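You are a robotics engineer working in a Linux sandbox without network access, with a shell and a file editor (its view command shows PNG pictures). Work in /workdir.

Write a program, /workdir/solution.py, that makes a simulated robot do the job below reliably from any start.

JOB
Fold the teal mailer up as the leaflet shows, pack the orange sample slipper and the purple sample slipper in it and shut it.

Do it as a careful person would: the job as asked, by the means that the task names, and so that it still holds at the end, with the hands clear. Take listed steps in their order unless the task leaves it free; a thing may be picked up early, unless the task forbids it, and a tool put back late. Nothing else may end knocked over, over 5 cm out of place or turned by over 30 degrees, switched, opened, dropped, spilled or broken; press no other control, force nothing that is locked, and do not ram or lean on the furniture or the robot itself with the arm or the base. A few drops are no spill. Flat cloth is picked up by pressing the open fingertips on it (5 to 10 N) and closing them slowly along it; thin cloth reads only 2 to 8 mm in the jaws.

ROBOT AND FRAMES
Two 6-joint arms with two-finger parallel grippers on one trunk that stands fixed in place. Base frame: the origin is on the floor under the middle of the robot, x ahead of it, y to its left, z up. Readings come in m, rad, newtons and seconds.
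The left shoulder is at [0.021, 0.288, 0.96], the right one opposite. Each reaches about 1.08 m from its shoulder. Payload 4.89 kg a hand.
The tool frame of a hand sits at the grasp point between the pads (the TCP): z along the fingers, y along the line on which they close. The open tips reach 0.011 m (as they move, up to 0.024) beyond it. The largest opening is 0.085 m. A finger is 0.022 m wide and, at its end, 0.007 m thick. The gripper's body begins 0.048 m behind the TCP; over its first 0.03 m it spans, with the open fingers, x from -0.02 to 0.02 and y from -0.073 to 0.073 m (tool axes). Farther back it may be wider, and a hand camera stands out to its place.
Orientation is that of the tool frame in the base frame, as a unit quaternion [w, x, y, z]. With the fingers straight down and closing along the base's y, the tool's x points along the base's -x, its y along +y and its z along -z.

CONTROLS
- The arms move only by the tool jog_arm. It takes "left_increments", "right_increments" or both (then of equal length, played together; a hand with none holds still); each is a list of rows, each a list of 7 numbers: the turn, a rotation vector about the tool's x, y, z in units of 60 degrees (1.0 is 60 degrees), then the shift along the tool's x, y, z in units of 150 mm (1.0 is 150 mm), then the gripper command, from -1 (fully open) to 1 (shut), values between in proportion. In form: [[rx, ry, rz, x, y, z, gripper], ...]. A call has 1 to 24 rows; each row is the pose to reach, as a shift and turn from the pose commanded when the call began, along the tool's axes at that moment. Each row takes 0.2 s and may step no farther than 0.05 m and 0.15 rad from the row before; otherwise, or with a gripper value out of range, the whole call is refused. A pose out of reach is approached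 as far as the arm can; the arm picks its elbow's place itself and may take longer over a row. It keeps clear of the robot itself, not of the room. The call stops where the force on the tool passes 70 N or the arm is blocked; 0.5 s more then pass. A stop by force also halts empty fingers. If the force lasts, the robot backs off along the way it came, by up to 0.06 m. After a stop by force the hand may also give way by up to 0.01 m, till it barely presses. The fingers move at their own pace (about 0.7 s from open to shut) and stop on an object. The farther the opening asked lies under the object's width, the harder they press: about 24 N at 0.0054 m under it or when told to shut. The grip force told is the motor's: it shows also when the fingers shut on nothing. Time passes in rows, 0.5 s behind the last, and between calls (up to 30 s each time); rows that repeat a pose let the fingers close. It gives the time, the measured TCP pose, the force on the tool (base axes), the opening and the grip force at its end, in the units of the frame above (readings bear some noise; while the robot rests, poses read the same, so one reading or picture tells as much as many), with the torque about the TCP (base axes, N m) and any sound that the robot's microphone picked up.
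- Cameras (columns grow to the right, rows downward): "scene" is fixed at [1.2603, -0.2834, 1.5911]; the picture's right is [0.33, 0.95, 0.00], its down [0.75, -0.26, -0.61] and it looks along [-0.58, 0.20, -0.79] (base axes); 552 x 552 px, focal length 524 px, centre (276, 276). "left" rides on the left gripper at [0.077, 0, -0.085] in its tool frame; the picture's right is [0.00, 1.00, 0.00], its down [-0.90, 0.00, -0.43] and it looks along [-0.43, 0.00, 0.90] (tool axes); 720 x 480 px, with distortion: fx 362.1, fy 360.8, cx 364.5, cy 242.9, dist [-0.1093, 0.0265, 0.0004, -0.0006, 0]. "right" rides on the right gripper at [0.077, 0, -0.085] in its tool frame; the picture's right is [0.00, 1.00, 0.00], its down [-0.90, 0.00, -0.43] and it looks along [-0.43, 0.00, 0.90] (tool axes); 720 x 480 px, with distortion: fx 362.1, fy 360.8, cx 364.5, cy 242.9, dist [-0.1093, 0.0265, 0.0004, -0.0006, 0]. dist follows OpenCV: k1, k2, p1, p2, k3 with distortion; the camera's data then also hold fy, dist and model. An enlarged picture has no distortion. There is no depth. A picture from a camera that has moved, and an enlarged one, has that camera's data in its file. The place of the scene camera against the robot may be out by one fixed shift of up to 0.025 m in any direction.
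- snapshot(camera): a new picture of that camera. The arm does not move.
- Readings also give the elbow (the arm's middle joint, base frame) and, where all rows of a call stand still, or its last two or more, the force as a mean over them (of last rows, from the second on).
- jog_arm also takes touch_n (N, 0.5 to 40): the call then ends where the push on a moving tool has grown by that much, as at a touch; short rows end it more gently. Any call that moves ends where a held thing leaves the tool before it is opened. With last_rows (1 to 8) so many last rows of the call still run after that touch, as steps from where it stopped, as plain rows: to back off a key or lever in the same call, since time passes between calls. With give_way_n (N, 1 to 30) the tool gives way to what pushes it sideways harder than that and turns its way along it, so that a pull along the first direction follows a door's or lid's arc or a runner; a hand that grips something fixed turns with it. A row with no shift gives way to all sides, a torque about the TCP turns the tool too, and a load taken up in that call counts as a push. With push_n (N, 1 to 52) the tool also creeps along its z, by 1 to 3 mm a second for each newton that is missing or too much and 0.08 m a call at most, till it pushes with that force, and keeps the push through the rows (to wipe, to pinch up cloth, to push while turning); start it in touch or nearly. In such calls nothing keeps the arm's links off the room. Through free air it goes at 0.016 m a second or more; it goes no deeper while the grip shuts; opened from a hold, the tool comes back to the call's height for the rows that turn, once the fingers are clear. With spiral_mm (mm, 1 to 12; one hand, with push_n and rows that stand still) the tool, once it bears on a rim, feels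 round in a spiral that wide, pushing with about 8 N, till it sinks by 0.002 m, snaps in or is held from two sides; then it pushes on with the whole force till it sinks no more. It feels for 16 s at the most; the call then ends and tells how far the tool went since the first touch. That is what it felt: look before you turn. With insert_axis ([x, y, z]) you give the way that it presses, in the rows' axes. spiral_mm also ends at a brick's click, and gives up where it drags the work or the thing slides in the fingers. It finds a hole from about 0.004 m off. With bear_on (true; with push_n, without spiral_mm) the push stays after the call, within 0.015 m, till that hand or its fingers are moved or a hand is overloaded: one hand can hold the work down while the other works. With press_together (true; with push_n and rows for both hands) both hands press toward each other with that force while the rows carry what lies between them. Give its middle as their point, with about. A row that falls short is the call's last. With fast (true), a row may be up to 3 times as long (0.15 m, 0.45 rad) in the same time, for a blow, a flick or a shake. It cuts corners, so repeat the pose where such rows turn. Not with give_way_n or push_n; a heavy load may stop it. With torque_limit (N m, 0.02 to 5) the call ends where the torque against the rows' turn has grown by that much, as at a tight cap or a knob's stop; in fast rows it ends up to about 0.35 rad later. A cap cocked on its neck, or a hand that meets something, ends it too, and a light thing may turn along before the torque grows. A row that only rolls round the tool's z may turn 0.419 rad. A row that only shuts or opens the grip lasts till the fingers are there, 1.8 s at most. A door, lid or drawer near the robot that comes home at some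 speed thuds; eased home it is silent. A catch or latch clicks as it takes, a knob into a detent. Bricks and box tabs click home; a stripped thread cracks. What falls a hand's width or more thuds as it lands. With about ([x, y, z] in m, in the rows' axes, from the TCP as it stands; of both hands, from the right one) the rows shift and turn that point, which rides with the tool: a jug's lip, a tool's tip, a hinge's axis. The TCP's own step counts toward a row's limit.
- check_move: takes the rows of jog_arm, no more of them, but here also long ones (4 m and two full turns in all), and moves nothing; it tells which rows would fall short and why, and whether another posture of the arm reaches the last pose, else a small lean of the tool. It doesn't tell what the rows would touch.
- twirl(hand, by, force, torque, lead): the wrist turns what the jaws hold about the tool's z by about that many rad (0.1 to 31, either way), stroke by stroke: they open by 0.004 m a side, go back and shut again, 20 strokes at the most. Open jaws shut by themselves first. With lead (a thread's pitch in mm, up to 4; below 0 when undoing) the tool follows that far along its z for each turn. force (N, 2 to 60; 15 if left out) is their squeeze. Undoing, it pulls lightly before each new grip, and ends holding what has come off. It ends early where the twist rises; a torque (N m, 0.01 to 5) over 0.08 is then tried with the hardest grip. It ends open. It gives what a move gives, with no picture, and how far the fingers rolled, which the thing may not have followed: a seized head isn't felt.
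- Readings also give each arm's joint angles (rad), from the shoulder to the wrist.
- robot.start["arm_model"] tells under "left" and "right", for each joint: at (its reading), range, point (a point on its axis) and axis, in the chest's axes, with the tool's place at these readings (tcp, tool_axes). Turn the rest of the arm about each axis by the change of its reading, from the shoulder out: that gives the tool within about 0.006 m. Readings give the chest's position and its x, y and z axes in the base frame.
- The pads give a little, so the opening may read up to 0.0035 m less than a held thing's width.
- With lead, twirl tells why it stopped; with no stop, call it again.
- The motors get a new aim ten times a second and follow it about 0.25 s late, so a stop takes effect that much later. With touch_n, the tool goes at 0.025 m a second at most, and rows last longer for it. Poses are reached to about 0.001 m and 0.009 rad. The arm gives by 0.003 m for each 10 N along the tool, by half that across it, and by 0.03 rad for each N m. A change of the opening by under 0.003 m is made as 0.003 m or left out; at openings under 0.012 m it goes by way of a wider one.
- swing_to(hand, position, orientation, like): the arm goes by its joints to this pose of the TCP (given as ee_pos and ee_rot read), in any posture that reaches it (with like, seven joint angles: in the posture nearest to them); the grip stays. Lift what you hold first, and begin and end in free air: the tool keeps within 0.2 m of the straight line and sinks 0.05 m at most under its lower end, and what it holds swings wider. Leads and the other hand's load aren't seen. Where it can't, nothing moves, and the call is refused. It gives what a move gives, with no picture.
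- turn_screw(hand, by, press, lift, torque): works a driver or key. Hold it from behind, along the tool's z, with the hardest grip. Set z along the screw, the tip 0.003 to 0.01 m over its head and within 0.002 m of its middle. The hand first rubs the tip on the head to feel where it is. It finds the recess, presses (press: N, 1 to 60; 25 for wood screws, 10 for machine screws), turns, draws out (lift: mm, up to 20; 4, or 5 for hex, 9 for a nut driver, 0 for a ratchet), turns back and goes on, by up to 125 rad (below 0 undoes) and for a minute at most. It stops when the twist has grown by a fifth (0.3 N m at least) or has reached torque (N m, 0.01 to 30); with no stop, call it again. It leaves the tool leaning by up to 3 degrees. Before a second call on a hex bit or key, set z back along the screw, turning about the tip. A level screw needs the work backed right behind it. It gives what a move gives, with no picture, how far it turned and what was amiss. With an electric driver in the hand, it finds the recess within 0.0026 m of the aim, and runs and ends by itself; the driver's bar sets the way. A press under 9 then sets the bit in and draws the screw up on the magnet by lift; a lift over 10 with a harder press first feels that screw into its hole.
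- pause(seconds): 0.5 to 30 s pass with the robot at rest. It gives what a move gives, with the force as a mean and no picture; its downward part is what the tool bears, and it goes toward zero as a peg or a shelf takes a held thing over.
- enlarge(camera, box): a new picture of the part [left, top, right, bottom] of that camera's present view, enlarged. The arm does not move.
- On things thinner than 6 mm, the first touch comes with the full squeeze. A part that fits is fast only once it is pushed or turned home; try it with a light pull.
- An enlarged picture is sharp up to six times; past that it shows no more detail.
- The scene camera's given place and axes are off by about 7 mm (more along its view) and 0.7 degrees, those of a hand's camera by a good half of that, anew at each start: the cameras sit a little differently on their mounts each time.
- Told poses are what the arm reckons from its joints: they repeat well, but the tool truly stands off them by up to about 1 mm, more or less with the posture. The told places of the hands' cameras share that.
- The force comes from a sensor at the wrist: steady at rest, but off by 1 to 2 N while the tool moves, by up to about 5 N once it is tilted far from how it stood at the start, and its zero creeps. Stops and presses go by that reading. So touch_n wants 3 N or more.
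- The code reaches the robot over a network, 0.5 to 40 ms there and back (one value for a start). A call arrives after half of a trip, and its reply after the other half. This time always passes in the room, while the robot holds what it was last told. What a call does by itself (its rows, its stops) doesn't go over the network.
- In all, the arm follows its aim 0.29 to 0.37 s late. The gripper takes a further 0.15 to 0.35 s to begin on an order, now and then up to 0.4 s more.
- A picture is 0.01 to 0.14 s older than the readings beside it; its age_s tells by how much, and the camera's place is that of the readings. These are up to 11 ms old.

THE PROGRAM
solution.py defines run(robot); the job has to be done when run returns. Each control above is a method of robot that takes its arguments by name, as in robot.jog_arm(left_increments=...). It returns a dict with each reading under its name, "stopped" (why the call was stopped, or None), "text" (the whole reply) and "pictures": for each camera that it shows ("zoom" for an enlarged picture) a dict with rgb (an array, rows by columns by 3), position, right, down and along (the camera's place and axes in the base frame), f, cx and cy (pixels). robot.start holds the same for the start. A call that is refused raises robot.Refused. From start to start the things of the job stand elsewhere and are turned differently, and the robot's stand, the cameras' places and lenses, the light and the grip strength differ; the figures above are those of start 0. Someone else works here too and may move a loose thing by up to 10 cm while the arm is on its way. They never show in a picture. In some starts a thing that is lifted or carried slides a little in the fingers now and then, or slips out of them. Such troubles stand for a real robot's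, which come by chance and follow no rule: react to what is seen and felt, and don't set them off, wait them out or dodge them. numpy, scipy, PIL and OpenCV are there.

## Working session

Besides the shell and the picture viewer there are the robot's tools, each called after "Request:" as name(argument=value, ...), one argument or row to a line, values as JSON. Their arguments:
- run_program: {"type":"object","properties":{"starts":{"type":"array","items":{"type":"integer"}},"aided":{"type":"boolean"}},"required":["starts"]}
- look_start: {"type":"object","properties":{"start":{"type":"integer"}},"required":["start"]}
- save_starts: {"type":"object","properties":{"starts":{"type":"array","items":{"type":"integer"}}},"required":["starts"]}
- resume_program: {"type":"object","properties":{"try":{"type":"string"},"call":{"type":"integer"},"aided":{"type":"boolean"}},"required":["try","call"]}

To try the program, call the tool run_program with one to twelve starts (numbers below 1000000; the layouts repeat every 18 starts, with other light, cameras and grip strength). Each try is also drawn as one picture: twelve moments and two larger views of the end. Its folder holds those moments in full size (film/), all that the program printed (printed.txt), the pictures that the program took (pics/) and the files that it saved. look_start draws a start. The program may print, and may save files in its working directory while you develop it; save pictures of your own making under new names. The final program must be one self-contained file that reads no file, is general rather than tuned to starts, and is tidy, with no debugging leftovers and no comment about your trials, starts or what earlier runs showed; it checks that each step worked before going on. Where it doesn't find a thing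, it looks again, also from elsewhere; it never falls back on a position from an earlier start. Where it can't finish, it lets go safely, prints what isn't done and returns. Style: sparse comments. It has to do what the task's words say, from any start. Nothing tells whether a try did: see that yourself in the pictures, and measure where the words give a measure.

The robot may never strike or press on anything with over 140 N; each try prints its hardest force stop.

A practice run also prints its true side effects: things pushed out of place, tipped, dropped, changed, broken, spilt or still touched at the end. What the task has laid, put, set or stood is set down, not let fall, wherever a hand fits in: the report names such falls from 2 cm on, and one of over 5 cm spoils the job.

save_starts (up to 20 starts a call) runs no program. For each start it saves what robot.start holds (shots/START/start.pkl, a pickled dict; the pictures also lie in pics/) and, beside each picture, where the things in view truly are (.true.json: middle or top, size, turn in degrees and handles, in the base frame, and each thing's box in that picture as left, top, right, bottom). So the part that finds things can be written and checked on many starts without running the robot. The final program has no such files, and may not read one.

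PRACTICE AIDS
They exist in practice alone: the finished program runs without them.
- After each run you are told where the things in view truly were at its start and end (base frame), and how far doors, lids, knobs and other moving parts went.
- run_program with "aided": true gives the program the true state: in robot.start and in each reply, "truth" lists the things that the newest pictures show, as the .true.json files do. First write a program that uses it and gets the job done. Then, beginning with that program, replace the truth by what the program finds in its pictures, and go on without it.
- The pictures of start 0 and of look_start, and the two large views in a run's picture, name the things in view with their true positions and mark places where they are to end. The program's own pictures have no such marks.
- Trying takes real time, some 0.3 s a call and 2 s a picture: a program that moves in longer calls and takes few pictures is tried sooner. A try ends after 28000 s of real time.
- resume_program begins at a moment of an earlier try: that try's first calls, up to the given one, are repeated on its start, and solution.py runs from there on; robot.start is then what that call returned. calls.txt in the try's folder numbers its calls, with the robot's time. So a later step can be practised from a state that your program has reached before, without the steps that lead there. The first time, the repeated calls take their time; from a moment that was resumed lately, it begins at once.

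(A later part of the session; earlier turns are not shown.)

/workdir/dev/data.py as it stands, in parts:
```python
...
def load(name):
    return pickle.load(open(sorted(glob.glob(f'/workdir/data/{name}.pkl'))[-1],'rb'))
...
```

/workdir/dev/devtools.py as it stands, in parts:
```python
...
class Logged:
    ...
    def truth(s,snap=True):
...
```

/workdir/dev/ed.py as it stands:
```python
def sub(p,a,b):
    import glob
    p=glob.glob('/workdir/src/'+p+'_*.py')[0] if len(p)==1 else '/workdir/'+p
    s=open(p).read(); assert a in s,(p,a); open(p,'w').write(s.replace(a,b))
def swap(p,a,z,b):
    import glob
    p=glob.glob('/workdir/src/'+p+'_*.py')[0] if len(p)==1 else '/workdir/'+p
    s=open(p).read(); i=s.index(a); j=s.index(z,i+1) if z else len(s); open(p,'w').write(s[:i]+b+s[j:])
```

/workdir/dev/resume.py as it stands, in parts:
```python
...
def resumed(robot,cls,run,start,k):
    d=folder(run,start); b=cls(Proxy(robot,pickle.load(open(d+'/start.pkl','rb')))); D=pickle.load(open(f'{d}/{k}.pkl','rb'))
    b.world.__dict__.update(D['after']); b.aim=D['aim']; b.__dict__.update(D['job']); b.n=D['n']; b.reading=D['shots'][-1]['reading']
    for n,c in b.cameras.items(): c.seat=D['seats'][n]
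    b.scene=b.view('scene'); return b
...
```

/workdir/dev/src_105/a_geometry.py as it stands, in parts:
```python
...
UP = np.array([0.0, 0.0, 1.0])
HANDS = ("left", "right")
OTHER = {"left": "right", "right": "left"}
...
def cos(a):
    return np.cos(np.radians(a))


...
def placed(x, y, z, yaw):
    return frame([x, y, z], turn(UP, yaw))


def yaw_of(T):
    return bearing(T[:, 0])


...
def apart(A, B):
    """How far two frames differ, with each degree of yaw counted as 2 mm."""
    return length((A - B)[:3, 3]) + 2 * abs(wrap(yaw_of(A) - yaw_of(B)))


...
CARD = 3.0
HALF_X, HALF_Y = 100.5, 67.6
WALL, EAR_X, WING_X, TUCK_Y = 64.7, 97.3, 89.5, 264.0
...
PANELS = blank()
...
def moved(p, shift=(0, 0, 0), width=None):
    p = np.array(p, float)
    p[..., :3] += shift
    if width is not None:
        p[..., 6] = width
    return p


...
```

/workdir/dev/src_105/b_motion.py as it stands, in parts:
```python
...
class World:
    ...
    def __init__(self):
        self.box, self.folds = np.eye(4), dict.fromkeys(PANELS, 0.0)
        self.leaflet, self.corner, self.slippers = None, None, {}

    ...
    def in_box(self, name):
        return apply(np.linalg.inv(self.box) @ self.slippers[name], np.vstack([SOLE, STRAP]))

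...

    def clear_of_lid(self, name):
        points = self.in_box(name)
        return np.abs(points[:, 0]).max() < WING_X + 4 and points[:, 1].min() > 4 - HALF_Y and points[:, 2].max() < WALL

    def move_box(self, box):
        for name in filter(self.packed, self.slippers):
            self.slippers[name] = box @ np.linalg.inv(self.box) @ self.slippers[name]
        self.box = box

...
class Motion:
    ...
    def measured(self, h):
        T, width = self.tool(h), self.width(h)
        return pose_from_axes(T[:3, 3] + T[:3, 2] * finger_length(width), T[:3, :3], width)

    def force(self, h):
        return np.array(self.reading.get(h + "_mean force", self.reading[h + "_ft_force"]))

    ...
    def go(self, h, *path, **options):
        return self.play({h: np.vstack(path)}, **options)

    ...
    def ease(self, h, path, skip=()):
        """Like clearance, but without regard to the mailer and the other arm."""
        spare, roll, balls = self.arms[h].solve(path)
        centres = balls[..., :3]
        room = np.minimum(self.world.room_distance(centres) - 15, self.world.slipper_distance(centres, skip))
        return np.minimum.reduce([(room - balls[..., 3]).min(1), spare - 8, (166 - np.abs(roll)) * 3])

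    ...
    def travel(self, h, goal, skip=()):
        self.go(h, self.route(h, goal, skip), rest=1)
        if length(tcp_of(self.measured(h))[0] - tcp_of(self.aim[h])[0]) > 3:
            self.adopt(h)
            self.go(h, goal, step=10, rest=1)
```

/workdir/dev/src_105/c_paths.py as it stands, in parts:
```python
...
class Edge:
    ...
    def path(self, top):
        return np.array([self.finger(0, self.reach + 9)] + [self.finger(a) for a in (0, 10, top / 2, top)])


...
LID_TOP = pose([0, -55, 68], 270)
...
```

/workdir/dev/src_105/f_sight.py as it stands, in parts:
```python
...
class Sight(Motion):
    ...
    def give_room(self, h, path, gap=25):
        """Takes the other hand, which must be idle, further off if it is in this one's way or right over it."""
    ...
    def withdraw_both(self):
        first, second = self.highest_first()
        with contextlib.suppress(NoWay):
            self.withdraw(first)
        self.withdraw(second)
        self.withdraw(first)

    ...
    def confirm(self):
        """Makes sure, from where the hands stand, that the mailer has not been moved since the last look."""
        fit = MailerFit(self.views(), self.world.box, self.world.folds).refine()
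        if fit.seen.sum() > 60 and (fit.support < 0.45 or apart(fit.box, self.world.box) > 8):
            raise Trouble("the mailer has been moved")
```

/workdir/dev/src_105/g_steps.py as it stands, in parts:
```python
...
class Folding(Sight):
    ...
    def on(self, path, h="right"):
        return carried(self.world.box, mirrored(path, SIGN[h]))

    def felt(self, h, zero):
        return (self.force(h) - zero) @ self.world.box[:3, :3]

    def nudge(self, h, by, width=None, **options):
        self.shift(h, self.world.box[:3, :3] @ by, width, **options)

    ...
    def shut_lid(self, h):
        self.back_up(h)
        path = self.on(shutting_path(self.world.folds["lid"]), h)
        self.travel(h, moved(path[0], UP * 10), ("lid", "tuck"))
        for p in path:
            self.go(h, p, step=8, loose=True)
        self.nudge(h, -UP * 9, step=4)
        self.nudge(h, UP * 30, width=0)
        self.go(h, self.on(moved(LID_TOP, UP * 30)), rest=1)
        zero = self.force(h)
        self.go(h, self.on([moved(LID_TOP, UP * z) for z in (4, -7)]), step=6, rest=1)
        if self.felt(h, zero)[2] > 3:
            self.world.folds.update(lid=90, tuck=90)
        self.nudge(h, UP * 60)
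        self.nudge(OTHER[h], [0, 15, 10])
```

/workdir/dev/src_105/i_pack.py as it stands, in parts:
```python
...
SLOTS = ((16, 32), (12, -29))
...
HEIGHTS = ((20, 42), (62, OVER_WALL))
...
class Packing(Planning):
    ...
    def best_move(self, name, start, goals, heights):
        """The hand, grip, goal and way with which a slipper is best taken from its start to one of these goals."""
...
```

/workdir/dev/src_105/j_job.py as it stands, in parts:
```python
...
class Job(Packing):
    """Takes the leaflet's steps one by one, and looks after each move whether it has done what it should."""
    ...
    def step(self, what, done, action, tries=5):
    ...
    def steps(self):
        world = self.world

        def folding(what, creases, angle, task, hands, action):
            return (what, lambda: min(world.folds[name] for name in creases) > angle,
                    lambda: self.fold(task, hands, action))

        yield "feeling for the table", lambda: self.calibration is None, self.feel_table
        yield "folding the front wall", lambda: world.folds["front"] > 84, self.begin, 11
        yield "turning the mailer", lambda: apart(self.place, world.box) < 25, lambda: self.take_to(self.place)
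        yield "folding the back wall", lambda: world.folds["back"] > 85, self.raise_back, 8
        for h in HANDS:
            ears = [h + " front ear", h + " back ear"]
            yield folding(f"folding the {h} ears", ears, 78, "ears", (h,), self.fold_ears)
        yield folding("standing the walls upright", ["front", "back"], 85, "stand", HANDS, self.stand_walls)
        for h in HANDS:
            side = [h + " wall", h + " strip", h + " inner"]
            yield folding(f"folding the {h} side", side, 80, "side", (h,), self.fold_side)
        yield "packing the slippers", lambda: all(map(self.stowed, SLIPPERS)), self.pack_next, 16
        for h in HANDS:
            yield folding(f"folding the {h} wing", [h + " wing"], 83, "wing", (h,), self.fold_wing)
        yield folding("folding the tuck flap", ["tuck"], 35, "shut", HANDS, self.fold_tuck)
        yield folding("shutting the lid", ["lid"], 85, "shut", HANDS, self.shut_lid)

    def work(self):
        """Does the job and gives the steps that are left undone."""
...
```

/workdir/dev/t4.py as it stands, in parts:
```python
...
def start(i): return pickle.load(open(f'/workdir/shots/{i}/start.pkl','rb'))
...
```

View /workdir/pics/t.png

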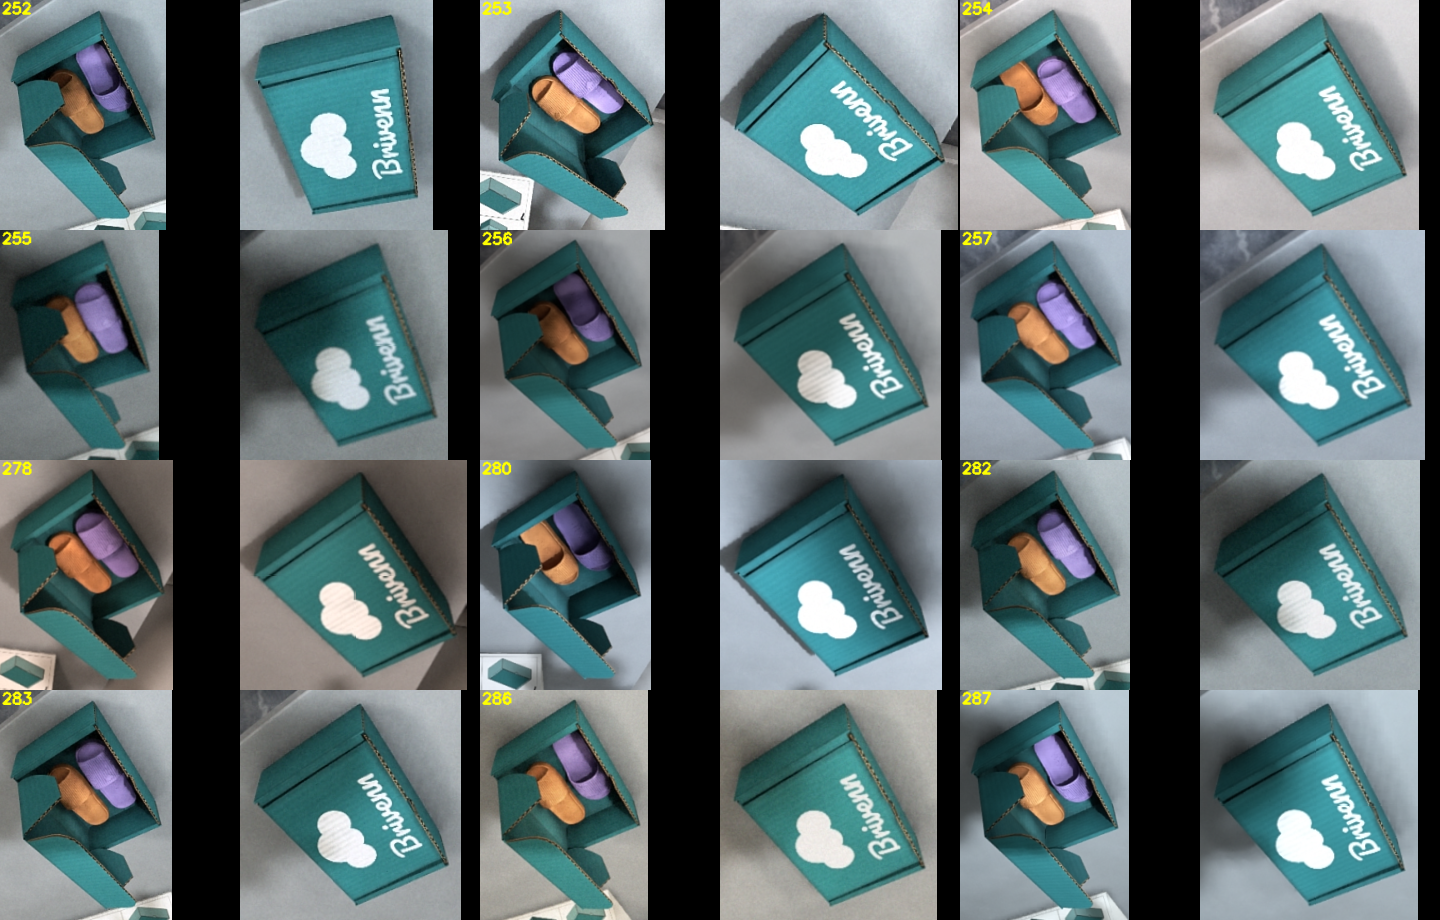

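```bash
cd /workdir; ls pics dev/pics 2>/dev/null | head; cat src/f_sight.py; cat dev/aided.py
```

```text
pics:
a.png
all0.png
all1.png
b.png
t.png
t1.png
t2.png
t3.png
from e_fit import *


LOOKOUTS = ((400, 230), (560, 300), (330, 170))
PAD_GIVE = 0.5


class Sight(Motion):
    """Keeps the world up to date from pictures."""

    def __init__(self, robot):
        super().__init__(robot)
        self.cameras = {name: Camera(picture, *((3, 0.3) if name in HANDS else (12, 0.6)))
                        for name, picture in robot.start["pictures"].items()}
        self.scene = self.calibration = self.last_seen = None

    def eye_at(self, place, camera, lean):
        """The open hand with its camera at this place, leaning to the camera's side."""
        p = pose([0, 0, 0], camera, lean, camera, 85)
        return moved(p, place - tool_axes(p) @ [77, 0, -85 - finger_length(85)])

    def vantage(self, h):
        """Where a hand rests while it is not needed: out of the way and with the mailer in view."""
        target = apply(self.world.box, [0, 20, 60])
        away = bearing(self.arms[h].base - target)
        poses = np.array([
            self.eye_at(target + far * (heading(a) * cos(rise) + UP * sin(rise)), a, 78 - rise)
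            for fars, rises in (((470, 420), (50, 58, 66)), ((470, 420), (74, 82)), ((560, 680), (42, 34)))
            for far in fars for rise in rises for a in away + SIGN[h] * np.array([15, 0, 30, -15, 45])])
        return poses[np.argmax(np.minimum(self.ease(h, poses), 20))]

    def withdraw(self, h):
        goal = self.vantage(h)
        if length(goal[:3] - self.aim[h][:3]) > 20 or abs(wrap(goal[5] - self.aim[h][5])) > 10:
            self.give_room(h, goal)
            self.travel(h, goal)

    def give_room(self, h, path, gap=25):
        """Takes the other hand, which must be idle, further off if it is in this one's way or right over it."""
        raised = np.array(path, ndmin=2)
        raised[:, 2] = raised[:, 2].clip(self.world.table + 200)
        g, balls = OTHER[h], self.arms[h].solve(np.vstack([path, raised]))[2]
        if gap_between(self.arms[g].solve(self.aim[g])[2], balls) > gap:
            return
        poses = np.array([pose([x, -SIGN[g] * y, self.world.table + z], 180, width=85)
                          for z in (340, 460) for y in (330, 430, 540) for x in (400, 300)])
        room = np.minimum(self.ease(g, poses) * 3, [gap_between(b, balls) for b in self.arms[g].solve(poses)[2]])
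        super().travel(g, poses[np.argmax(np.minimum(room, 50))])

    def travel(self, h, goal, skip=()):
        """Where there is no way, the other hand is taken off, unless it is at work."""
        try:
            super().travel(h, goal, skip)
        except NoWay:
            if self.aim[OTHER[h]][2] < self.world.table + 280:
                raise
            self.give_room(h, np.linspace(self.aim[h], goal, 6), np.inf)
            super().travel(h, goal, skip)

    def highest_first(self):
        return sorted(HANDS, key=lambda h: -self.aim[h][2])

    def withdraw_both(self):
        first, second = self.highest_first()
        with contextlib.suppress(NoWay):
            self.withdraw(first)
        self.withdraw(second)
        self.withdraw(first)

    def view(self, camera, around=None):
        """A new picture; with points given, one enlarged round them."""
        if around is None:
            picture = self.call("snapshot", camera=camera)["pictures"][camera]
        else:
            pixels, size = self.scene.project(around), np.array(self.scene.layers["teal"].shape[::-1])
            half = np.clip(np.ptp(pixels, axis=0).max() / 2 + 25, 80, size.min() / 2)
            middle = np.clip((pixels.min(0) + pixels.max(0)) / 2, half, size - half)
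            box = np.r_[middle - half, middle + half].astype(int).tolist()
            picture = self.call("enlarge", camera=camera, box=box)["pictures"]["zoom"]
        balls = np.vstack([self.arms[h].solve(self.measured(h))[2][0] for h in HANDS])
        mount = frame(np.array(picture["position"]) * 1000, self.tool(camera)[:3, :3] if camera in HANDS else np.eye(3))
        return View(picture, self.cameras[camera], mount, balls)

    def masked(self, views):
        return [view.without([leaflet_face(self.world.leaflet)]) for view in views]

    def views(self, around=None):
        """A picture from each camera, as the hands stand now."""
        if around is None:
            around = apply(self.world.box, card_outline(self.world.folds))
        return self.masked([self.view(h) for h in HANDS] + [self.view("scene", around)])

    def overview(self, x, y):
        """Raises both hands well over the things on the table and takes a picture with each camera."""
        high = self.arms["left"].base[2] + 220
        goals = {h: pose([x, -SIGN[h] * y, high], 180, 8, 180, 85) for h in self.highest_first()}
        if self.world.corner is None:
            self.play({h: [np.r_[self.aim[h][:2], high, self.aim[h][3:]], goals[h]] for h in HANDS}, rest=1)
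        else:
            for h, goal in goals.items():
                self.give_room(h, goal)
                self.travel(h, goal)
        self.scene = self.view("scene")
        return [self.scene] + [self.view(h) for h in HANDS]

    def round_trip(self):
        """Pictures of the mailer from all sides, with each wrist turned a different way every time."""
        target, views = apply(self.world.box, [0, 70, 0]), []
        for h in HANDS:
            away = bearing(self.arms[h].base - target)
            for turned in (-80, 80):
                poses = np.array([self.eye_at(target + UP * 470 + heading(away) * back + heading(a) * 110, a, 0)
                                  for back in range(40, 401, 60) for a in away + turned * np.array([1, 0.7])])
                room = self.ease(h, poses)
                if room.max() > 15:
                    goal = poses[np.argmax(room > 15)]
                    self.give_room(h, goal)
                    self.travel(h, goal)
                    views.append(self.view(h))
            self.withdraw(h)
        return self.masked(views) + self.views()

    def survey(self, lookout):
        """Finds the things, and learns from the flat blank how the cameras sit."""
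        world, wide = self.world, self.overview(*lookout)
        box, match = max((find_blank(wide, level) for level in range(620, 861, 20)), key=lambda found: found[1])
        leaflet, likeness = find_leaflet(wide, box)
        if match < 0.6 or likeness < 0.25:
            raise Trouble("the mailer and the leaflet do not show")
        world.box, world.leaflet, world.corner = box, leaflet, find_table(wide, leaflet)
        fit = MailerFit(self.masked(wide) + self.round_trip(), box, world.folds)
        if not fit.refine((30, 20, 12, 8, 5, 3, 3), 1e-3, 30, self.cameras.values()).sound:
            raise Trouble("the pictures of the mailer do not agree")
        world.box, world.leaflet = fit.box, find_leaflet(wide, fit.box)[0]
        world.corner = find_table(wide, world.leaflet)
        self.find_slippers(fit.views)
        self.calibration, self.last_seen = fit, (fit.box, fit.folds)

    def feel_table(self):
        """Touches the flat blank lightly. The table's height, found that way, completes the calibration."""
        spots = [(h, carried(self.world.box, pose([0, y, CARD + 12], camera)))
                 for y in (58, 170) for h in HANDS for camera in range(0, 360, 90)]
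        h, p = max(spots, key=lambda spot: min(self.ease(*spot)[0], 100))
        self.give_room(h, p)
        self.travel(h, p)
        self.confirm()
        if not self.shift(h, -UP * 24, step=3, touch_n=5):
            raise Trouble("the table is not where it was seen")
        self.shift(h, -UP * 4, rest=1)
        fit, self.calibration = self.calibration, None
        rise = frame(UP * (self.measured(h)[2] - CARD + PAD_GIVE - self.world.table))
        fit.box, self.world.box = rise @ fit.box, rise @ self.world.box
        self.last_seen = self.world.box, fit.folds
        self.go(h, p)
        fit.refine((5, 3, 3), 1e-3, 1e-3, self.cameras.values())

    def find_slipper(self, name, views):
        """Where a slipper is: where it was if that place is hidden, and None if it is plainly gone from there."""
        world, overlap, found = self.world, 0, self.world.slippers.get(name)
        if found is not None:
            fit = SlipperFit(views, name, apply(found, UP * 18), world)
            overlap, found = fit.settle(found) if fit.shown(found) else (0.7, found)
        lying, aloft = slipper_spots(views, name, world.table)
        for spots, method, lead in (([p for p in lying if world.support(p) > -30], SlipperFit.upright, 0),
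                                    ([p for p in aloft if world.over_base(p, 200)], SlipperFit.tumbled, 0.06)):
            if overlap < 0.82 and spots:
                match = max((method(SlipperFit(views, name, spot, world)) for spot in spots), key=lambda m: m[0])
                if match[0] > max(overlap + lead, 0.65):
                    overlap, found = match
        return found if overlap > 0.52 else None

    def find_slippers(self, views):
        found = {name: self.find_slipper(name, views) for name in SLIPPERS}
        self.world.slippers = {name: T for name, T in found.items() if T is not None}
        return len(self.world.slippers) == len(SLIPPERS)

    def look(self):
        """Finds the mailer, its folds and the slippers anew, from more places if need be."""
        world, sound = self.world, True
        guesses = [(world.box, dict(world.folds)), self.last_seen]
        for _ in range(3):
            self.withdraw_both()
            views, thorough = self.views() if sound else self.round_trip(), not sound
            fit = track_mailer(views, guesses)
            sound, shifted, guesses[0] = fit.sound, apart(fit.box, world.box), (fit.box, guesses[0][1])
            if fit.support > 0.5:
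                guesses[1] = fit.box, guesses[1][1]
                world.move_box(fit.box)
                world.folds.update(fit.folds)
                self.last_seen = fit.box, fit.folds
                if (sound or thorough) and shifted < 70:
                    break
        else:
            raise Trouble("the mailer cannot be made out")
        if world.folds["lid"] > 45 and len(world.slippers) == len(SLIPPERS) or self.find_slippers(views):
            return
        if not any(self.find_slippers(self.masked(self.overview(*lookout))) for lookout in LOOKOUTS):
            raise Trouble("a slipper cannot be found")
        self.withdraw_both()

    def confirm(self):
        """Makes sure, from where the hands stand, that the mailer has not been moved since the last look."""
        fit = MailerFit(self.views(), self.world.box, self.world.folds).refine()
        if fit.seen.sum() > 60 and (fit.support < 0.45 or apart(fit.box, self.world.box) > 8):
            raise Trouble("the mailer has been moved")
import sys,os,pickle,copy,traceback,time; sys.path.insert(0,'/workdir/dev')
from devtools import *
from j_job import *
import e_fit,f_sight
cv2.setNumThreads(1)
SH={v:c for k,(v,c) in NAMES.items()}
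def state(W): return copy.deepcopy(W.__dict__)
class Recorded(Logged):
    """keeps pictures, readings and truth as a dataset; the truth is only logged"""
    def __init__(s,robot):
        super().__init__(robot); s.shots=[]; s.k=0; s.lastpos={}; s.note(robot.start)
        s.dir='/workdir/data/'+os.path.basename(os.getcwd()); os.makedirs(s.dir,exist_ok=True); pickle.dump(dict(robot.start),open(s.dir+'/start.pkl','wb'))
    def note(s,r):
        super().note(r)
        for n,t in s.fresh.items():
            if 'teal mailer ' not in n:
                c=np.r_[np.array(t.get('centre',t.get('top')))*1000,t.get('yaw') or 0]
                if n in s.lastpos and length((c-s.lastpos[n])[:3])>8: log('   MOVED',n,s.lastpos[n],'->',c,'tilt',t.get('tilt'))
                s.lastpos[n]=c
    def call(s,name,**k):
        r=super().call(name,**k)
        if name in('snapshot','enlarge'):
            p=dict(next(iter(r['pictures'].values()))); p['rgb']=cv2.imencode('.jpg',p['rgb'],[cv2.IMWRITE_JPEG_QUALITY,95,cv2.IMWRITE_JPEG_SAMPLING_FACTOR,cv2.IMWRITE_JPEG_SAMPLING_FACTOR_444])[1].tobytes()
            s.shots.append({'n':s.n,'name':name,'camera':k['camera'],'picture':p,'reading':{a:b for a,b in s.reading.items() if a not in('pictures','text','truth','arm_model')},'truth':s.fresh})
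        return r
    def true_now(s):
        T={}
        for shot in s.shots[-3:]: T.update(shot['truth'])
        return T
    def report(s,kind):
        T,W=s.true_now(),s.world; B=true_box(T); o=f'{kind}{s.k} ({W.box[0,3]:.0f},{W.box[1,3]:.0f},{W.box[2,3]:.1f},{yaw_of(W.box):.0f})'
        if B is not None: d=np.linalg.inv(B)@W.box; o+=f' err {d[:2,3]} {yaw_of(d):.1f}'
        if FITS: o+=f' sup {FITS[-1][0]:.2f}/{FITS[-1][1]}'+(f' x{len(FITS)}' if len(FITS)>1 else '')
        for k,(v,c) in NAMES.items():
            t=T.get('teal mailer '+k,s.seen.get('teal mailer '+k,{})).get('now',W.folds[v])
            if max(abs(W.folds[v]),abs(t))>2.5: o+=f' {c}:{W.folds[v]:.0f}'+(f'/{t:.0f}' if abs(t-W.folds[v])>2.5 else '')
        for c in SLIPPERS:
            t=T.get(c+' sample slipper')
            if c not in W.slippers: o+=f' NO {c}'
            elif t: d=np.linalg.inv(true_slipper(t))@W.slippers[c]; o+=f' {c[0]}{d[:3,3].round()}{yaw_of(d):.0f}' if apart(d,np.eye(4))>9 else ''
        log(o)
    def mark(s,kind,before):
        pickle.dump({'kind':kind,'shots':s.shots,'before':before,'after':state(s.world),'seats':{k:c.seat for k,c in s.cameras.items()},'n':s.n,'aim':dict(s.aim),
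            'job':{k:getattr(s,k) for k in ('todo','place','first_place','last_seen')}},open(f'{s.dir}/{s.k}.pkl','wb')); s.shots=[]; s.k+=1; FITS.clear()
FITS=[]
_refine=MailerFit.refine
def refine(self,*a,**k):
    _refine(self,*a,**k); FITS.append((self.support,self.seen.sum(),self.box)); return self
MailerFit.refine=refine
_track=f_sight.track_mailer
def track(*a):
    f=_track(*a); FITS.append((f.support,f.seen.sum(),f.box)); FITS.pop(0); return f
f_sight.track_mailer=track
class Watched(Recorded,Job):
    def survey(s,*a):
        try: super().survey(*a)
        finally:
            s.report('SURVEY')
            if 'mailer leaflet' in s.seen and s.world.leaflet is not None: log('leaflet err',round(apart(true_leaflet(s.seen['mailer leaflet']),s.world.leaflet)),'corner',s.world.corner[:2,3],round(yaw_of(s.world.corner)))
            s.mark('survey',None)
    def look(s):
        before=state(s.world)
        try: super().look()
        finally: s.report('LOOK'); s.mark('look',before)
    def confirm(s):
        before=state(s.world)
        try: super().confirm()
        finally:
            B=true_box(s.true_now()); log(f'confirm{s.k} sup {FITS[-1][0]:.2f}/{FITS[-1][1]} apart {apart(FITS[-1][2],before["box"]):.1f}',*([] if B is None else [f'true {apart(B,before["box"]):.1f}'])); s.mark('confirm',before)
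    def take(s,name,h,grip):
        before=state(s.world); log('take',name,h,grip)
        try: super().take(name,h,grip)
        finally: s.report('take'); s.mark('take',before)
    def set_down(s,h,level):
        for n in SLIPPERS:
            t=s.fresh.get(n+' sample slipper')
            if t and n not in s.world.slippers: log('bring true grip',carried(np.linalg.inv(true_slipper(t)),s.aim[h])[[0,1,2,5]],t['tilt'])
        super().set_down(h,level)
    def attempt(s,what,action):
        def logged():
            if what!='looking': log('STEP',what,'at call',s.n)
            try: action()
            except Exception as e: log('TROUBLE',what,repr(e),*[f.name for f in traceback.extract_tb(e.__traceback__)[2:]]); raise
        return super().attempt(what,logged)
def run(robot,cls=Watched):
    b=cls(robot)
    try: u=b.work(); log('UNDONE' if u else 'DONE',u[:1],f'cpu {time.process_time():.0f}'); print(u[:1] or 'done')
    except Exception as e: log('FAILED',traceback.format_exc()); print('failed',repr(e))
def _clings(s,name,rise):
    before=state(s.world); r=Job.clings(s,name,rise)
    t=s.true_now().get(name+' sample slipper') or {}
    log('CLINGS',r,name,'rise',rise,'true',t.get('centre'),t.get('tilt'))
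    before['rise']=rise; before['name']=name; s.mark('clings',before); return r
Watched.clings=_clings
```

```bash
cd /workdir/dev; cat ed.py; grep -n "def press_lid\|def seat_lid\|lid_home" ../src/*.py
cat > /tmp/e1.py <<'EOF'
import sys; sys.path.insert(0,'/workdir/dev')
from ed import *
sub('b','''np.abs(points[:, 0]).max() < WING_X + 4 and points[:, 1].min() > 4 - HALF_Y''','''np.abs(points[:, 0]).max() < WING_X - 3 and points[:, 1].min() > 6 - HALF_Y''')
sub('b','''        self.box, self.folds = np.eye(4), dict.fromkeys(PANELS, 0.0)
''','''        self.box, self.folds, self.lid_home = np.eye(4), dict.fromkeys(PANELS, 0.0), False
''')
sub('g','''        self.go(h, self.on(moved(LID_TOP, UP * 30)), rest=1)
        zero = self.force(h)
        self.go(h, self.on([moved(LID_TOP, UP * z) for z in (4, -7)]), step=6, rest=1)
        if self.felt(h, zero)[2] > 3:
            self.world.folds.update(lid=90, tuck=90)
        self.nudge(h, UP * 60)
        self.nudge(OTHER[h], [0, 15, 10])''','''        self.go(h, self.on(moved(LID_TOP, UP * 30)), rest=1)
        self.press_lid(h)
        self.nudge(OTHER[h], [0, 15, 10])

    def press_lid(self, h):
        """Presses on the lid's front edge until it is felt to lie level with the walls."""
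        world, zero = self.world, self.force(h)
        for depth in (7, 10, 13):
            self.go(h, self.on([moved(LID_TOP, UP * z) for z in (4, -depth)]), step=6, rest=1)
            touched = self.felt(h, zero)[2] > 3
            if touched:
                world.folds.update(lid=90, tuck=90)
            world.lid_home = touched and self.measured(h)[2] < world.table + WALL + 1.5
            if world.lid_home:
                break
        self.nudge(h, UP * 60)

    def seat_lid(self):
        above = self.on(moved(LID_TOP, UP * 30))
        h = max(HANDS, key=lambda h: self.ease(h, above)[0])
        self.give_room(h, above)
        self.travel(h, above)
        self.confirm()
        self.press_lid(h)''')
sub('j','''        yield folding("shutting the lid", ["lid"], 85, "shut", HANDS, self.shut_lid)
''','''        yield folding("shutting the lid", ["lid"], 85, "shut", HANDS, self.shut_lid)
        yield "pressing the lid home", lambda: world.lid_home and world.folds["lid"] > 85, self.seat_lid, 3
''')
EOF
python3 /tmp/e1.py; cd ..; diff -r src dev/src_105 | grep -v pycache | head -80; cat dev/resume.py; cat dev/s_shut.py; cat dev/s_pack.py; cat dev/s_265.py; ls data | tail -12; ls runs | tail -8
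```

```text
def sub(p,a,b):
    import glob
    p=glob.glob('/workdir/src/'+p+'_*.py')[0] if len(p)==1 else '/workdir/'+p
    s=open(p).read(); assert a in s,(p,a); open(p,'w').write(s.replace(a,b))
def swap(p,a,z,b):
    import glob
    p=glob.glob('/workdir/src/'+p+'_*.py')[0] if len(p)==1 else '/workdir/'+p
    s=open(p).read(); i=s.index(a); j=s.index(z,i+1) if z else len(s); open(p,'w').write(s[:i]+b+s[j:])
diff -r src/b_motion.py dev/src_105/b_motion.py
27c27
<         self.box, self.folds, self.lid_home = np.eye(4), dict.fromkeys(PANELS, 0.0), False
---
>         self.box, self.folds = np.eye(4), dict.fromkeys(PANELS, 0.0)
49c49
<         return np.abs(points[:, 0]).max() < WING_X - 3 and points[:, 1].min() > 6 - HALF_Y and points[:, 2].max() < WALL
---
>         return np.abs(points[:, 0]).max() < WING_X + 4 and points[:, 1].min() > 4 - HALF_Y and points[:, 2].max() < WALL
diff -r src/g_steps.py dev/src_105/g_steps.py
299,312c299,302
<         self.press_lid(h)
<         self.nudge(OTHER[h], [0, 15, 10])
< 
<     def press_lid(self, h):
<         """Presses on the lid's front edge until it is felt to lie level with the walls."""
<         world, zero = self.world, self.force(h)
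<         for depth in (7, 10, 13):
<             self.go(h, self.on([moved(LID_TOP, UP * z) for z in (4, -depth)]), step=6, rest=1)
<             touched = self.felt(h, zero)[2] > 3
<             if touched:
<                 world.folds.update(lid=90, tuck=90)
<             world.lid_home = touched and self.measured(h)[2] < world.table + WALL + 1.5
<             if world.lid_home:
<                 break
---
>         zero = self.force(h)
>         self.go(h, self.on([moved(LID_TOP, UP * z) for z in (4, -7)]), step=6, rest=1)
>         if self.felt(h, zero)[2] > 3:
>             self.world.folds.update(lid=90, tuck=90)
314,321c304
< 
<     def seat_lid(self):
<         above = self.on(moved(LID_TOP, UP * 30))
<         h = max(HANDS, key=lambda h: self.ease(h, above)[0])
<         self.give_room(h, above)
<         self.travel(h, above)
<         self.confirm()
<         self.press_lid(h)
---
>         self.nudge(OTHER[h], [0, 15, 10])
diff -r src/j_job.py dev/src_105/j_job.py
136d135
<         yield "pressing the lid home", lambda: world.lid_home and world.folds["lid"] > 85, self.seat_lid, 3
# resume.py RUN START: lists the looks (call numbers); resumed(robot,cls,run,start,k) rebuilds the job there
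from aided import *
import glob
def folder(run,start): return sorted(glob.glob(f'/workdir/data/{int(run):03d}_start{start}'))[-1]
class Proxy:
    def __init__(s,robot,start): s._r=robot; s.start=start
    def __getattr__(s,k): return getattr(s._r,k)
def resumed(robot,cls,run,start,k):
    d=folder(run,start); b=cls(Proxy(robot,pickle.load(open(d+'/start.pkl','rb')))); D=pickle.load(open(f'{d}/{k}.pkl','rb'))
    b.world.__dict__.update(D['after']); b.aim=D['aim']; b.__dict__.update(D['job']); b.n=D['n']; b.reading=D['shots'][-1]['reading']
    for n,c in b.cameras.items(): c.seat=D['seats'][n]
    b.scene=b.view('scene'); return b
if __name__=='__main__':
    d=folder(*sys.argv[1:3]); o=[]
    for k in range(len(glob.glob(d+'/*.pkl'))-1):
        D=pickle.load(open(f'{d}/{k}.pkl','rb')); F=D['after']['folds']
        if D['kind']=='look': o.append(f"{k}@{D['n']}"+'s'*int(F['left inner']>80)+'s'*int(F['right inner']>80)+'w'*int(F['left wing']>80)+'w'*int(F['right wing']>80))
    print(*o)
from resume import *
def run(robot):
    start=int(os.getcwd().split('start')[1].split('_')[0])
    b=resumed(robot,Watched,83,start,{161:35,162:37,188:35}[start])
    print([b.step(*s) for s in list(b.steps())[-2:]])
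import sys; sys.path.insert(0,'/workdir/dev')
from devtools import *
from e_steps import *
DONE={'front':90,'back':90}
for s in ('left','right'): DONE.update({f'{s} {k}':90 for k in ('front ear','back ear','wall','strip','inner')})
def slipper_grips():
    strap=[np.r_[29,0,15+9*abs(sin(lean))+22*sin(pitch),pitch,lean,camera,62] for camera in (90,270) for lean in range(-60,61,10) for pitch in (8,)]
    return np.array(strap)
class J(Logged,Steps):
    def said(s,*a): log(*a)
    def show(s,name):
        s.truth(); t=s.seen[name+' sample slipper']; S=np.linalg.inv(s.world.box)@s.world.slippers[name]; log(name,S[:3,3],round(yaw_of(S)),t['tilt'],t['size'],t['foot_top_z'])
    def move_slipper(s,name,goals):
        S=s.world.slippers[name]; G=slipper_grips(); best=(-99,)
        for h in HANDS:
            rest=s.rest_pose(OTHER[h])
            room=np.minimum(s.clearance(h,carried(S,G),rest,skip=(name,),blunt=True),12)-length(G[:,3:5])/10-abs(G[:,3])/3
            for T in goals:
                r=np.minimum(room,s.clearance(h,carried(T,moved(G,width=58)),rest,skip=(name,),blunt=True)-length(G[:,3:5])/10)
                best=max(best,(r.max(),h,G[r.argmax()],T),key=lambda b:b[0])
        room,h,grip,T=best; log('grip',room,h,grip,yaw_of(T))
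        s.withdraw(OTHER[h])
        p=carried(S,grip); back=-tool_axes(p)[:,2]
        s.travel(h,moved(p,back*35)); s.go(h,p,step=15,rest=1); [(s.shift(h,width=w,rest=3,loose=True), log(s.reading[h+"_grasp_force"])) for w in (46,42,38,30)]; s.call("snapshot",camera=h); s.show(name)
        s.shift(h,UP*30,step=15); s.show(name)
        del s.world.slippers[name]
        balls=apply(S,[(x,y,15) for x in (-55,-28,0,28,55) for y in (-13,13)]); tcp,R=tcp_of(p)
        s.arms[h].load=np.c_[(balls-tcp)@R,np.full(len(balls),15)]
        q=carried(T,moved(grip,width=30))
        s.travel(h,moved(q,UP*85)); s.call('snapshot',camera=h)
        s.go(h,moved(q,UP*10),step=20); s.go(h,moved(q,UP*3),step=5); s.go(h,q,step=5,rest=1)
        s.arms[h].load=np.zeros((0,4)); s.show(name)
        s.shift(h,width=58,rest=3,loose=True); s.shift(h,-tool_axes(q)[:,2]*90); s.call('snapshot',camera=h); s.show(name)
def run(robot):
    b=J(robot); b.note(robot.start); b.truth()
    b.world.leaflet=true_leaflet({'centre':[.656,.509],'yaw':12}); b.world.folds.update(DONE)
    b.world.corner=placed(290,-140,740,3)
    for h in HANDS: b.withdraw(h)
    b.truth(); log(b.world.slippers.keys())
    b.world.slippers.setdefault('orange',true_slipper({'centre':[.366,-.021,.761],'yaw':-50})); b.world.slippers.setdefault('purple',true_slipper({'centre':[.955,.184,.761],'yaw':-9}))
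    B=b.world.box
    b.move_slipper('orange',[B@placed(-12*cos(a),32,3.5,a) for a in (0,180)])
    b.move_slipper('purple',[B@placed(-12*cos(a),-29,3.5,a) for a in (0,180)])
from aided import *
def run(robot):
    b=Watched(robot); b.truth(False); h='left'; t=lambda: b.seen['orange sample slipper']
    def say(): print(b.width(h),b.force(h),t()['centre'],t()['tilt'])
    say(); b.aim[h][6]=32; b.adopt(h); down=moved(b.aim[h],width=52); eased=moved(down,UP*6)
    b.shift(h,UP*2.5,b.width(h)+10,rest=3,loose=True); say()
    b.go(h,eased,rest=2,loose=True); say(); b.go(h,backed(eased,25),step=20,loose=True); say()
103_start260
103_start262
103_start264
103_start265
103_start266
103_start268
103_start269
104_start265
106_start254
107_start254
108_start254
probe.pkl
105_start280
105_start282
105_start283
105_start286
105_start287
106_start254
107_start254
108_start254
```

```bash
cd /workdir/dev; grep -n "def truth" -A22 devtools.py; cat > t35.py <<'EOF'
from data import *
S=pickle.load(open('/workdir/data/096_start236/start.pkl','rb')); D=load('096_start236/19')
class R: start=S; Refused=KeyError
b=Job(R); b.world.__dict__.update(D['after']); b.aim=D['aim']; W=b.world
print(W.box[:3,3],yaw_of(W.box),{k:round(v) for k,v in W.folds.items()})
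goals=lambda slots:[W.box@placed(-x*cos(yaw),y,CARD+0.5,yaw) for x,y in slots for yaw in (0,180)]
for other in ((12,32,176),(-14,32,0)):
    W.slippers['orange']=W.box@placed(other[0],other[1],CARD,other[2])
    for x,y,a in ((-19,-23,0),(-22,-28,0),(19,-23,180),(22,-28,180),(-19,-30,5),(19,-25,0),(-19,-25,180),(-12,-36,0),(12,-36,180)):
        T=W.box@placed(x,y,CARD,a); W.slippers['purple']=T
        m=b.best_move('purple',T,[min(goals(SLOTS[1:]),key=lambda G:apart(G,T))],HEIGHTS[0])
        print(other,(x,y,a),W.clear_of_lid('purple'),m and (m[0],m[1].round()))
for n in range(2):
  for x,y in SLOTS:
    W.slippers['purple']=W.box@placed(-x,y,CARD,0); P=W.in_box('purple'); print(np.abs(P[:,0]).max(),P[:,1].min())
EOF
python3 t35.py; for s in 260 264 266; do python3 resume.py 103 $s; done; tail -3 ../runs/105_start254/calls.txt
```

```text
53:    def truth(s,snap=True):
54-        if snap: s.call('snapshot',camera='scene')
55-        W=s.world; B=true_box(s.fresh)
56-        if B is not None: W.box=B
57-        for k,(v,c) in NAMES.items():
58-            if 'teal mailer '+k in s.seen: W.folds[v]=s.seen['teal mailer '+k]['now']
59-        if 'mailer leaflet' in s.seen: W.leaflet=true_leaflet(s.seen['mailer leaflet'])
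60-        for c in ('orange','purple'):
61-            if c+' sample slipper' in s.seen: W.slippers[c]=true_slipper(s.seen[c+' sample slipper'])
62-        log('truth',W.box[:2,3],round(yaw_of(W.box),1))
63-    def zoom(s,p,half,c='scene'):
64-        pic=s.robot.start['pictures'].get(c) or s.call('snapshot',camera=c)['pictures'][c]
65-        d=apply(s.world.box,p)/1000-pic['position']; z=d@pic['along']
66-        u=pic['cx']+pic['f']*(d@pic['right'])/z; v=pic['cy']+pic['f']*(d@pic['down'])/z; e=half/1000*pic['f']/z
67-        H,W=pic['rgb'].shape[:2]; u=np.clip(u,e,W-e); v=np.clip(v,e,H-e)
68-        s.call('enlarge',camera=c,box=[int(u-e),int(v-e),int(u+e),int(v+e)])
[495.7   3.5 740.3] -89.37607075586371 {'base': 0, 'front': 89, 'back': 90, 'lid': 0, 'tuck': 2, 'right front ear': 91, 'right back ear': 91, 'right wing': 1, 'right wall': 90, 'right strip': 90, 'right inner': 90, 'left front ear': 89, 'left back ear': 88, 'left wing': 1, 'left wall': 91, 'left strip': 90, 'left inner': 90}
(12, 32, 176) (-19, -23, 0) False ('left', array([ 31.,   0.,  16.,   8.,   0., 270.,  64.]))
(12, 32, 176) (-22, -28, 0) False ('left', array([ 31.,   0.,  16.,   8.,   0., 270.,  64.]))
(12, 32, 176) (19, -23, 180) False ('left', array([31.,  0., 16.,  8.,  0., 90., 64.]))
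(12, 32, 176) (22, -28, 180) False ('left', array([31.,  0., 16.,  8.,  0., 90., 64.]))
(12, 32, 176) (-19, -30, 5) False ('left', array([ 31.,   0.,  16.,   8.,   0., 270.,  64.]))
(12, 32, 176) (19, -25, 0) False None
(12, 32, 176) (-19, -25, 180) False None
(12, 32, 176) (-12, -36, 0) False None
(12, 32, 176) (12, -36, 180) False None
(-14, 32, 0) (-19, -23, 0) False ('left', array([ 31.,   0.,  16.,   8.,   0., 270.,  64.]))
(-14, 32, 0) (-22, -28, 0) False ('left', array([ 31.,   0.,  16.,   8.,   0., 270.,  64.]))
(-14, 32, 0) (19, -23, 180) False ('left', array([31.,  0., 16.,  8.,  0., 90., 64.]))
(-14, 32, 0) (22, -28, 180) False ('left', array([31.,  0., 16.,  8.,  0., 90., 64.]))
(-14, 32, 0) (-19, -30, 5) False ('left', array([ 31.,   0.,  16.,   8.,   0., 270.,  64.]))
(-14, 32, 0) (19, -25, 0) False None
(-14, 32, 0) (-19, -25, 180) False None
(-14, 32, 0) (-12, -36, 0) False None
(-14, 32, 0) (12, -36, 180) False None
85.0 4.999999999999943
81.0 -56.0
85.0 4.999999999999943
81.0 -56.0



462 761.9 s snapshot
463 762.0 s snapshot
464 762.0 s enlarge
```

```bash
cd /workdir/dev; sed -n 90,135p ../src/a_geometry.py; sed -i 's/for x,y,a in (.*):$/for x,y,a in ((-12,-32,0),(-12,-33,0),(-12,-34,0),(-12,-35,0),(-12,-31,-8),(-12,-31,8),(-12,-28,12),(-12,-29,14),(-12,-28,-12),(12,-25,0),(15,-25,0)):/' t35.py; python3 t35.py | head -12; ls ../data/103_start260 ../data/096_start236; ls ../data | tail -40
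```

```text
# The mailer's own frame: x along its long side, y towards the lid, z up from the table.
CARD = 3.0
HALF_X, HALF_Y = 100.5, 67.6
WALL, EAR_X, WING_X, TUCK_Y = 64.7, 97.3, 89.5, 264.0
LID_Y = HALF_Y + WALL
SIDE, STRIP, INNER = 65.1, 6.9, 62.2


def blank():
    """Each panel of the flat blank: its parent, a point on its crease, the way it extends, its outline."""
    def band(x, y0, y1):
        return [(-x, y0), (x, y0), (x, y1), (-x, y1)]

    corner = [(61.3 + 22 * cos(a), 300 + 22 * sin(a)) for a in (0, 30, 60, 90)]
    tuck = [(83.3, TUCK_Y)] + corner
    panels = {
        "base": (None, None, None, band(HALF_X, -HALF_Y, HALF_Y)),
        "front": ("base", (0, -HALF_Y), 270, band(EAR_X, -LID_Y, -HALF_Y)),
        "back": ("base", (0, HALF_Y), 90, band(EAR_X, HALF_Y, LID_Y)),
        "lid": ("back", (0, LID_Y), 90, band(WING_X, LID_Y, TUCK_Y)),
        "tuck": ("lid", (0, TUCK_Y), 90, tuck + [(-x, y) for x, y in tuck[::-1]]),
    }
    ear = [(EAR_X, 70.5), (157, 70.5), (160.5, 74), (160.5, 114.5), (134, 128), (EAR_X, 130.5)]
    wing = [(WING_X, 135.5), (100, 137.5), (112, 146), (122, 156), (133, 171), (144, 191), (144, 237.5),
            (WING_X, 256.5)]
    a, b, c = HALF_X + SIDE, HALF_X + SIDE + STRIP, HALF_X + SIDE + STRIP + INNER
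    for sx, s in ((1, "right"), (-1, "left")):
        for name, parent, crease, outline in (
                ("front ear", "front", EAR_X, [(x, -y) for x, y in ear]),
                ("back ear", "back", EAR_X, ear),
                ("wing", "lid", WING_X, wing),
                ("wall", "base", HALF_X, [(HALF_X, -69), (a, -69), (a, 69), (HALF_X, 69)]),
                ("strip", s + " wall", a, [(a, -64.7), (b, -64.7), (b, 64.7), (a, 64.7)]),
                ("inner", s + " strip", b, [(b, -64.5), (c, -61.5), (c, 61.5), (b, 64.5)])):
            panels[f"{s} {name}"] = (parent, (sx * crease, 0), 90 - 90 * sx, [(sx * x, y) for x, y in outline])
    for name, (parent, crease, out, outline) in panels.items():
        outline = np.array(outline, float)
        if cv2.contourArea(outline.astype(np.float32), True) < 0:
            outline = outline[::-1]
        panels[name] = (parent, crease, out, outline)
    return panels


PANELS = blank()

[495.7   3.5 740.3] -89.37607075586371 {'base': 0, 'front': 89, 'back': 90, 'lid': 0, 'tuck': 2, 'right front ear': 91, 'right back ear': 91, 'right wing': 1, 'right wall': 90, 'right strip': 90, 'right inner': 90, 'left front ear': 89, 'left back ear': 88, 'left wing': 1, 'left wall': 91, 'left strip': 90, 'left inner': 90}
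(12, 32, 176) (-12, -32, 0) True None
(12, 32, 176) (-12, -33, 0) True None
(12, 32, 176) (-12, -34, 0) True None
(12, 32, 176) (-12, -35, 0) False None
(12, 32, 176) (-12, -31, -8) False ('left', array([ 31.,   0.,  16.,   8.,   0., 270.,  64.]))
(12, 32, 176) (-12, -31, 8) True ('left', array([ 31.,   1.,  17.,   8.,   5., 270.,  64.]))
(12, 32, 176) (-12, -28, 12) True ('left', array([ 31.,   0.,  16.,   8.,   0., 270.,  64.]))
(12, 32, 176) (-12, -29, 14) False ('left', array([ 31.,  -1.,  17.,   8.,  -5., 270.,  64.]))
(12, 32, 176) (-12, -28, -12) False ('left', array([ 31.,   0.,  16.,   8.,   0., 270.,  64.]))
(12, 32, 176) (12, -25, 0) True None
(12, 32, 176) (15, -25, 0) True None
../data/096_start236:
0.pkl
1.pkl
10.pkl
11.pkl
12.pkl
13.pkl
14.pkl
15.pkl
16.pkl
17.pkl
18.pkl
19.pkl
2.pkl
20.pkl
21.pkl
22.pkl
23.pkl
24.pkl
25.pkl
26.pkl
27.pkl
28.pkl
29.pkl
3.pkl
30.pkl
31.pkl
32.pkl
33.pkl
34.pkl
35.pkl
36.pkl
37.pkl
38.pkl
39.pkl
4.pkl
40.pkl
41.pkl
42.pkl
43.pkl
44.pkl
45.pkl
46.pkl
47.pkl
48.pkl
49.pkl
5.pkl
50.pkl
51.pkl
52.pkl
53.pkl
54.pkl
6.pkl
7.pkl
8.pkl
9.pkl
start.pkl

../data/103_start260:
start.pkl
083_start164
083_start165
083_start167
083_start188
083_start199
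084_start161
094_start232
095_start236
095_start238
095_start240
095_start243
095_start245
095_start247
095_start250
095_start251
096_start236
096_start240
096_start241
096_start247
096_start250
096_start251
101_start262
102_start262
103_start138
103_start165
103_start232
103_start236
103_start258
103_start260
103_start262
103_start264
103_start265
103_start266
103_start268
103_start269
104_start265
106_start254
107_start254
108_start254
probe.pkl
```

```bash
cd /workdir/dev; cat > /tmp/e2.py <<'EOF'
import sys; sys.path.insert(0,'/workdir/dev')
from ed import *
swap('b','    def clear_of_lid','    def move_box','''    def clear_of_lid(self, name):
        """The lid's wings come down to the soles, except near the back wall."""
        x, y, z = self.in_box(name).T
        return (np.abs(x) < WING_X + np.where(y < 18, -3, 4)).all() and y.min() > 4 - HALF_Y and z.max() < WALL

''')
EOF
python3 /tmp/e2.py; sed -n 42,56p ../src/b_motion.py
cat > s_254.py <<'EOF'
from resume import *
class T(Watched):
    def look(s): s.withdraw_both(); s.truth(); print('lid',s.world.folds['lid'],'home',s.world.lid_home,s.world.box[:2,3])
    def confirm(s): pass
    def press_lid(s,h): super().press_lid(h); print('pressed',h,s.world.lid_home,s.n)
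def run(robot):
    if '254' in os.getcwd():
        b=T(robot); W=b.world; b.truth(); W.corner=pickle.load(open('/workdir/dev/corners.pkl','rb'))[2]; W.corner[2,3]=739.5
        b.todo=[]
        print([b.step(*s) for s in list(b.steps())[-2:]])
        W.lid_home=False
        print([b.step(*s) for s in list(b.steps())[-2:]])
    else:
        b=resumed(robot,Watched,96,240,K)
        print([b.step(*s) for s in list(b.steps())[-2:]],b.world.lid_home)
EOF
python3 build.py s_254; for s in 240 241 247 250 251; do python3 resume.py 96 $s; done
```

```text
        return apply(np.linalg.inv(self.box) @ self.slippers[name], np.vstack([SOLE, STRAP]))

    def packed(self, name):
        return (np.abs(self.in_box(name)) < [HALF_X + 3, HALF_Y + 12, WALL + 10]).all()

    def clear_of_lid(self, name):
        """The lid's wings come down to the soles, except near the back wall."""
        x, y, z = self.in_box(name).T
        return (np.abs(x) < WING_X + np.where(y < 18, -3, 4)).all() and y.min() > 4 - HALF_Y and z.max() < WALL

    def move_box(self, box):
        for name in filter(self.packed, self.slippers):
            self.slippers[name] = box @ np.linalg.inv(self.box) @ self.slippers[name]
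        self.box = box

2@28 6@54 8@68 10@104 11@117 13@143 15@169 17@188 19@207 21@225 23@278s 25@331ss 30@362ss 34@389ss 39@423ss 41@440ssw 43@458ssww 45@474ssww 47@505ssww
2@28 6@56 8@70 10@110 11@122 13@149 15@173 17@193 19@213 21@232 23@285s 25@337ss 30@372ss 34@401ss 39@432ss 41@450ssw 43@468ssww 45@484ssww 47@515ssww
2@28 6@55 8@93 9@105 11@131 13@157 15@177 17@196 19@214 21@265s 23@316ss 28@351ss 32@378ss 37@410ss 39@427ssw 41@445ssww 43@461ssww 45@492ssww
2@28 6@54 8@88 9@100 11@126 13@151 15@171 17@190 19@208 21@260s 23@313ss 28@345ss 33@389ss 35@407ssw 37@424ssww 39@440ssww 41@471ssww
2@28 6@55 8@69 10@110 11@122 13@150 15@176 17@196 19@215 21@234 23@288s 25@342ss 30@376ss 34@403ss 36@422ss 41@456ss 43@474ssw 45@492ssww 47@508ssww 49@539ssww
```

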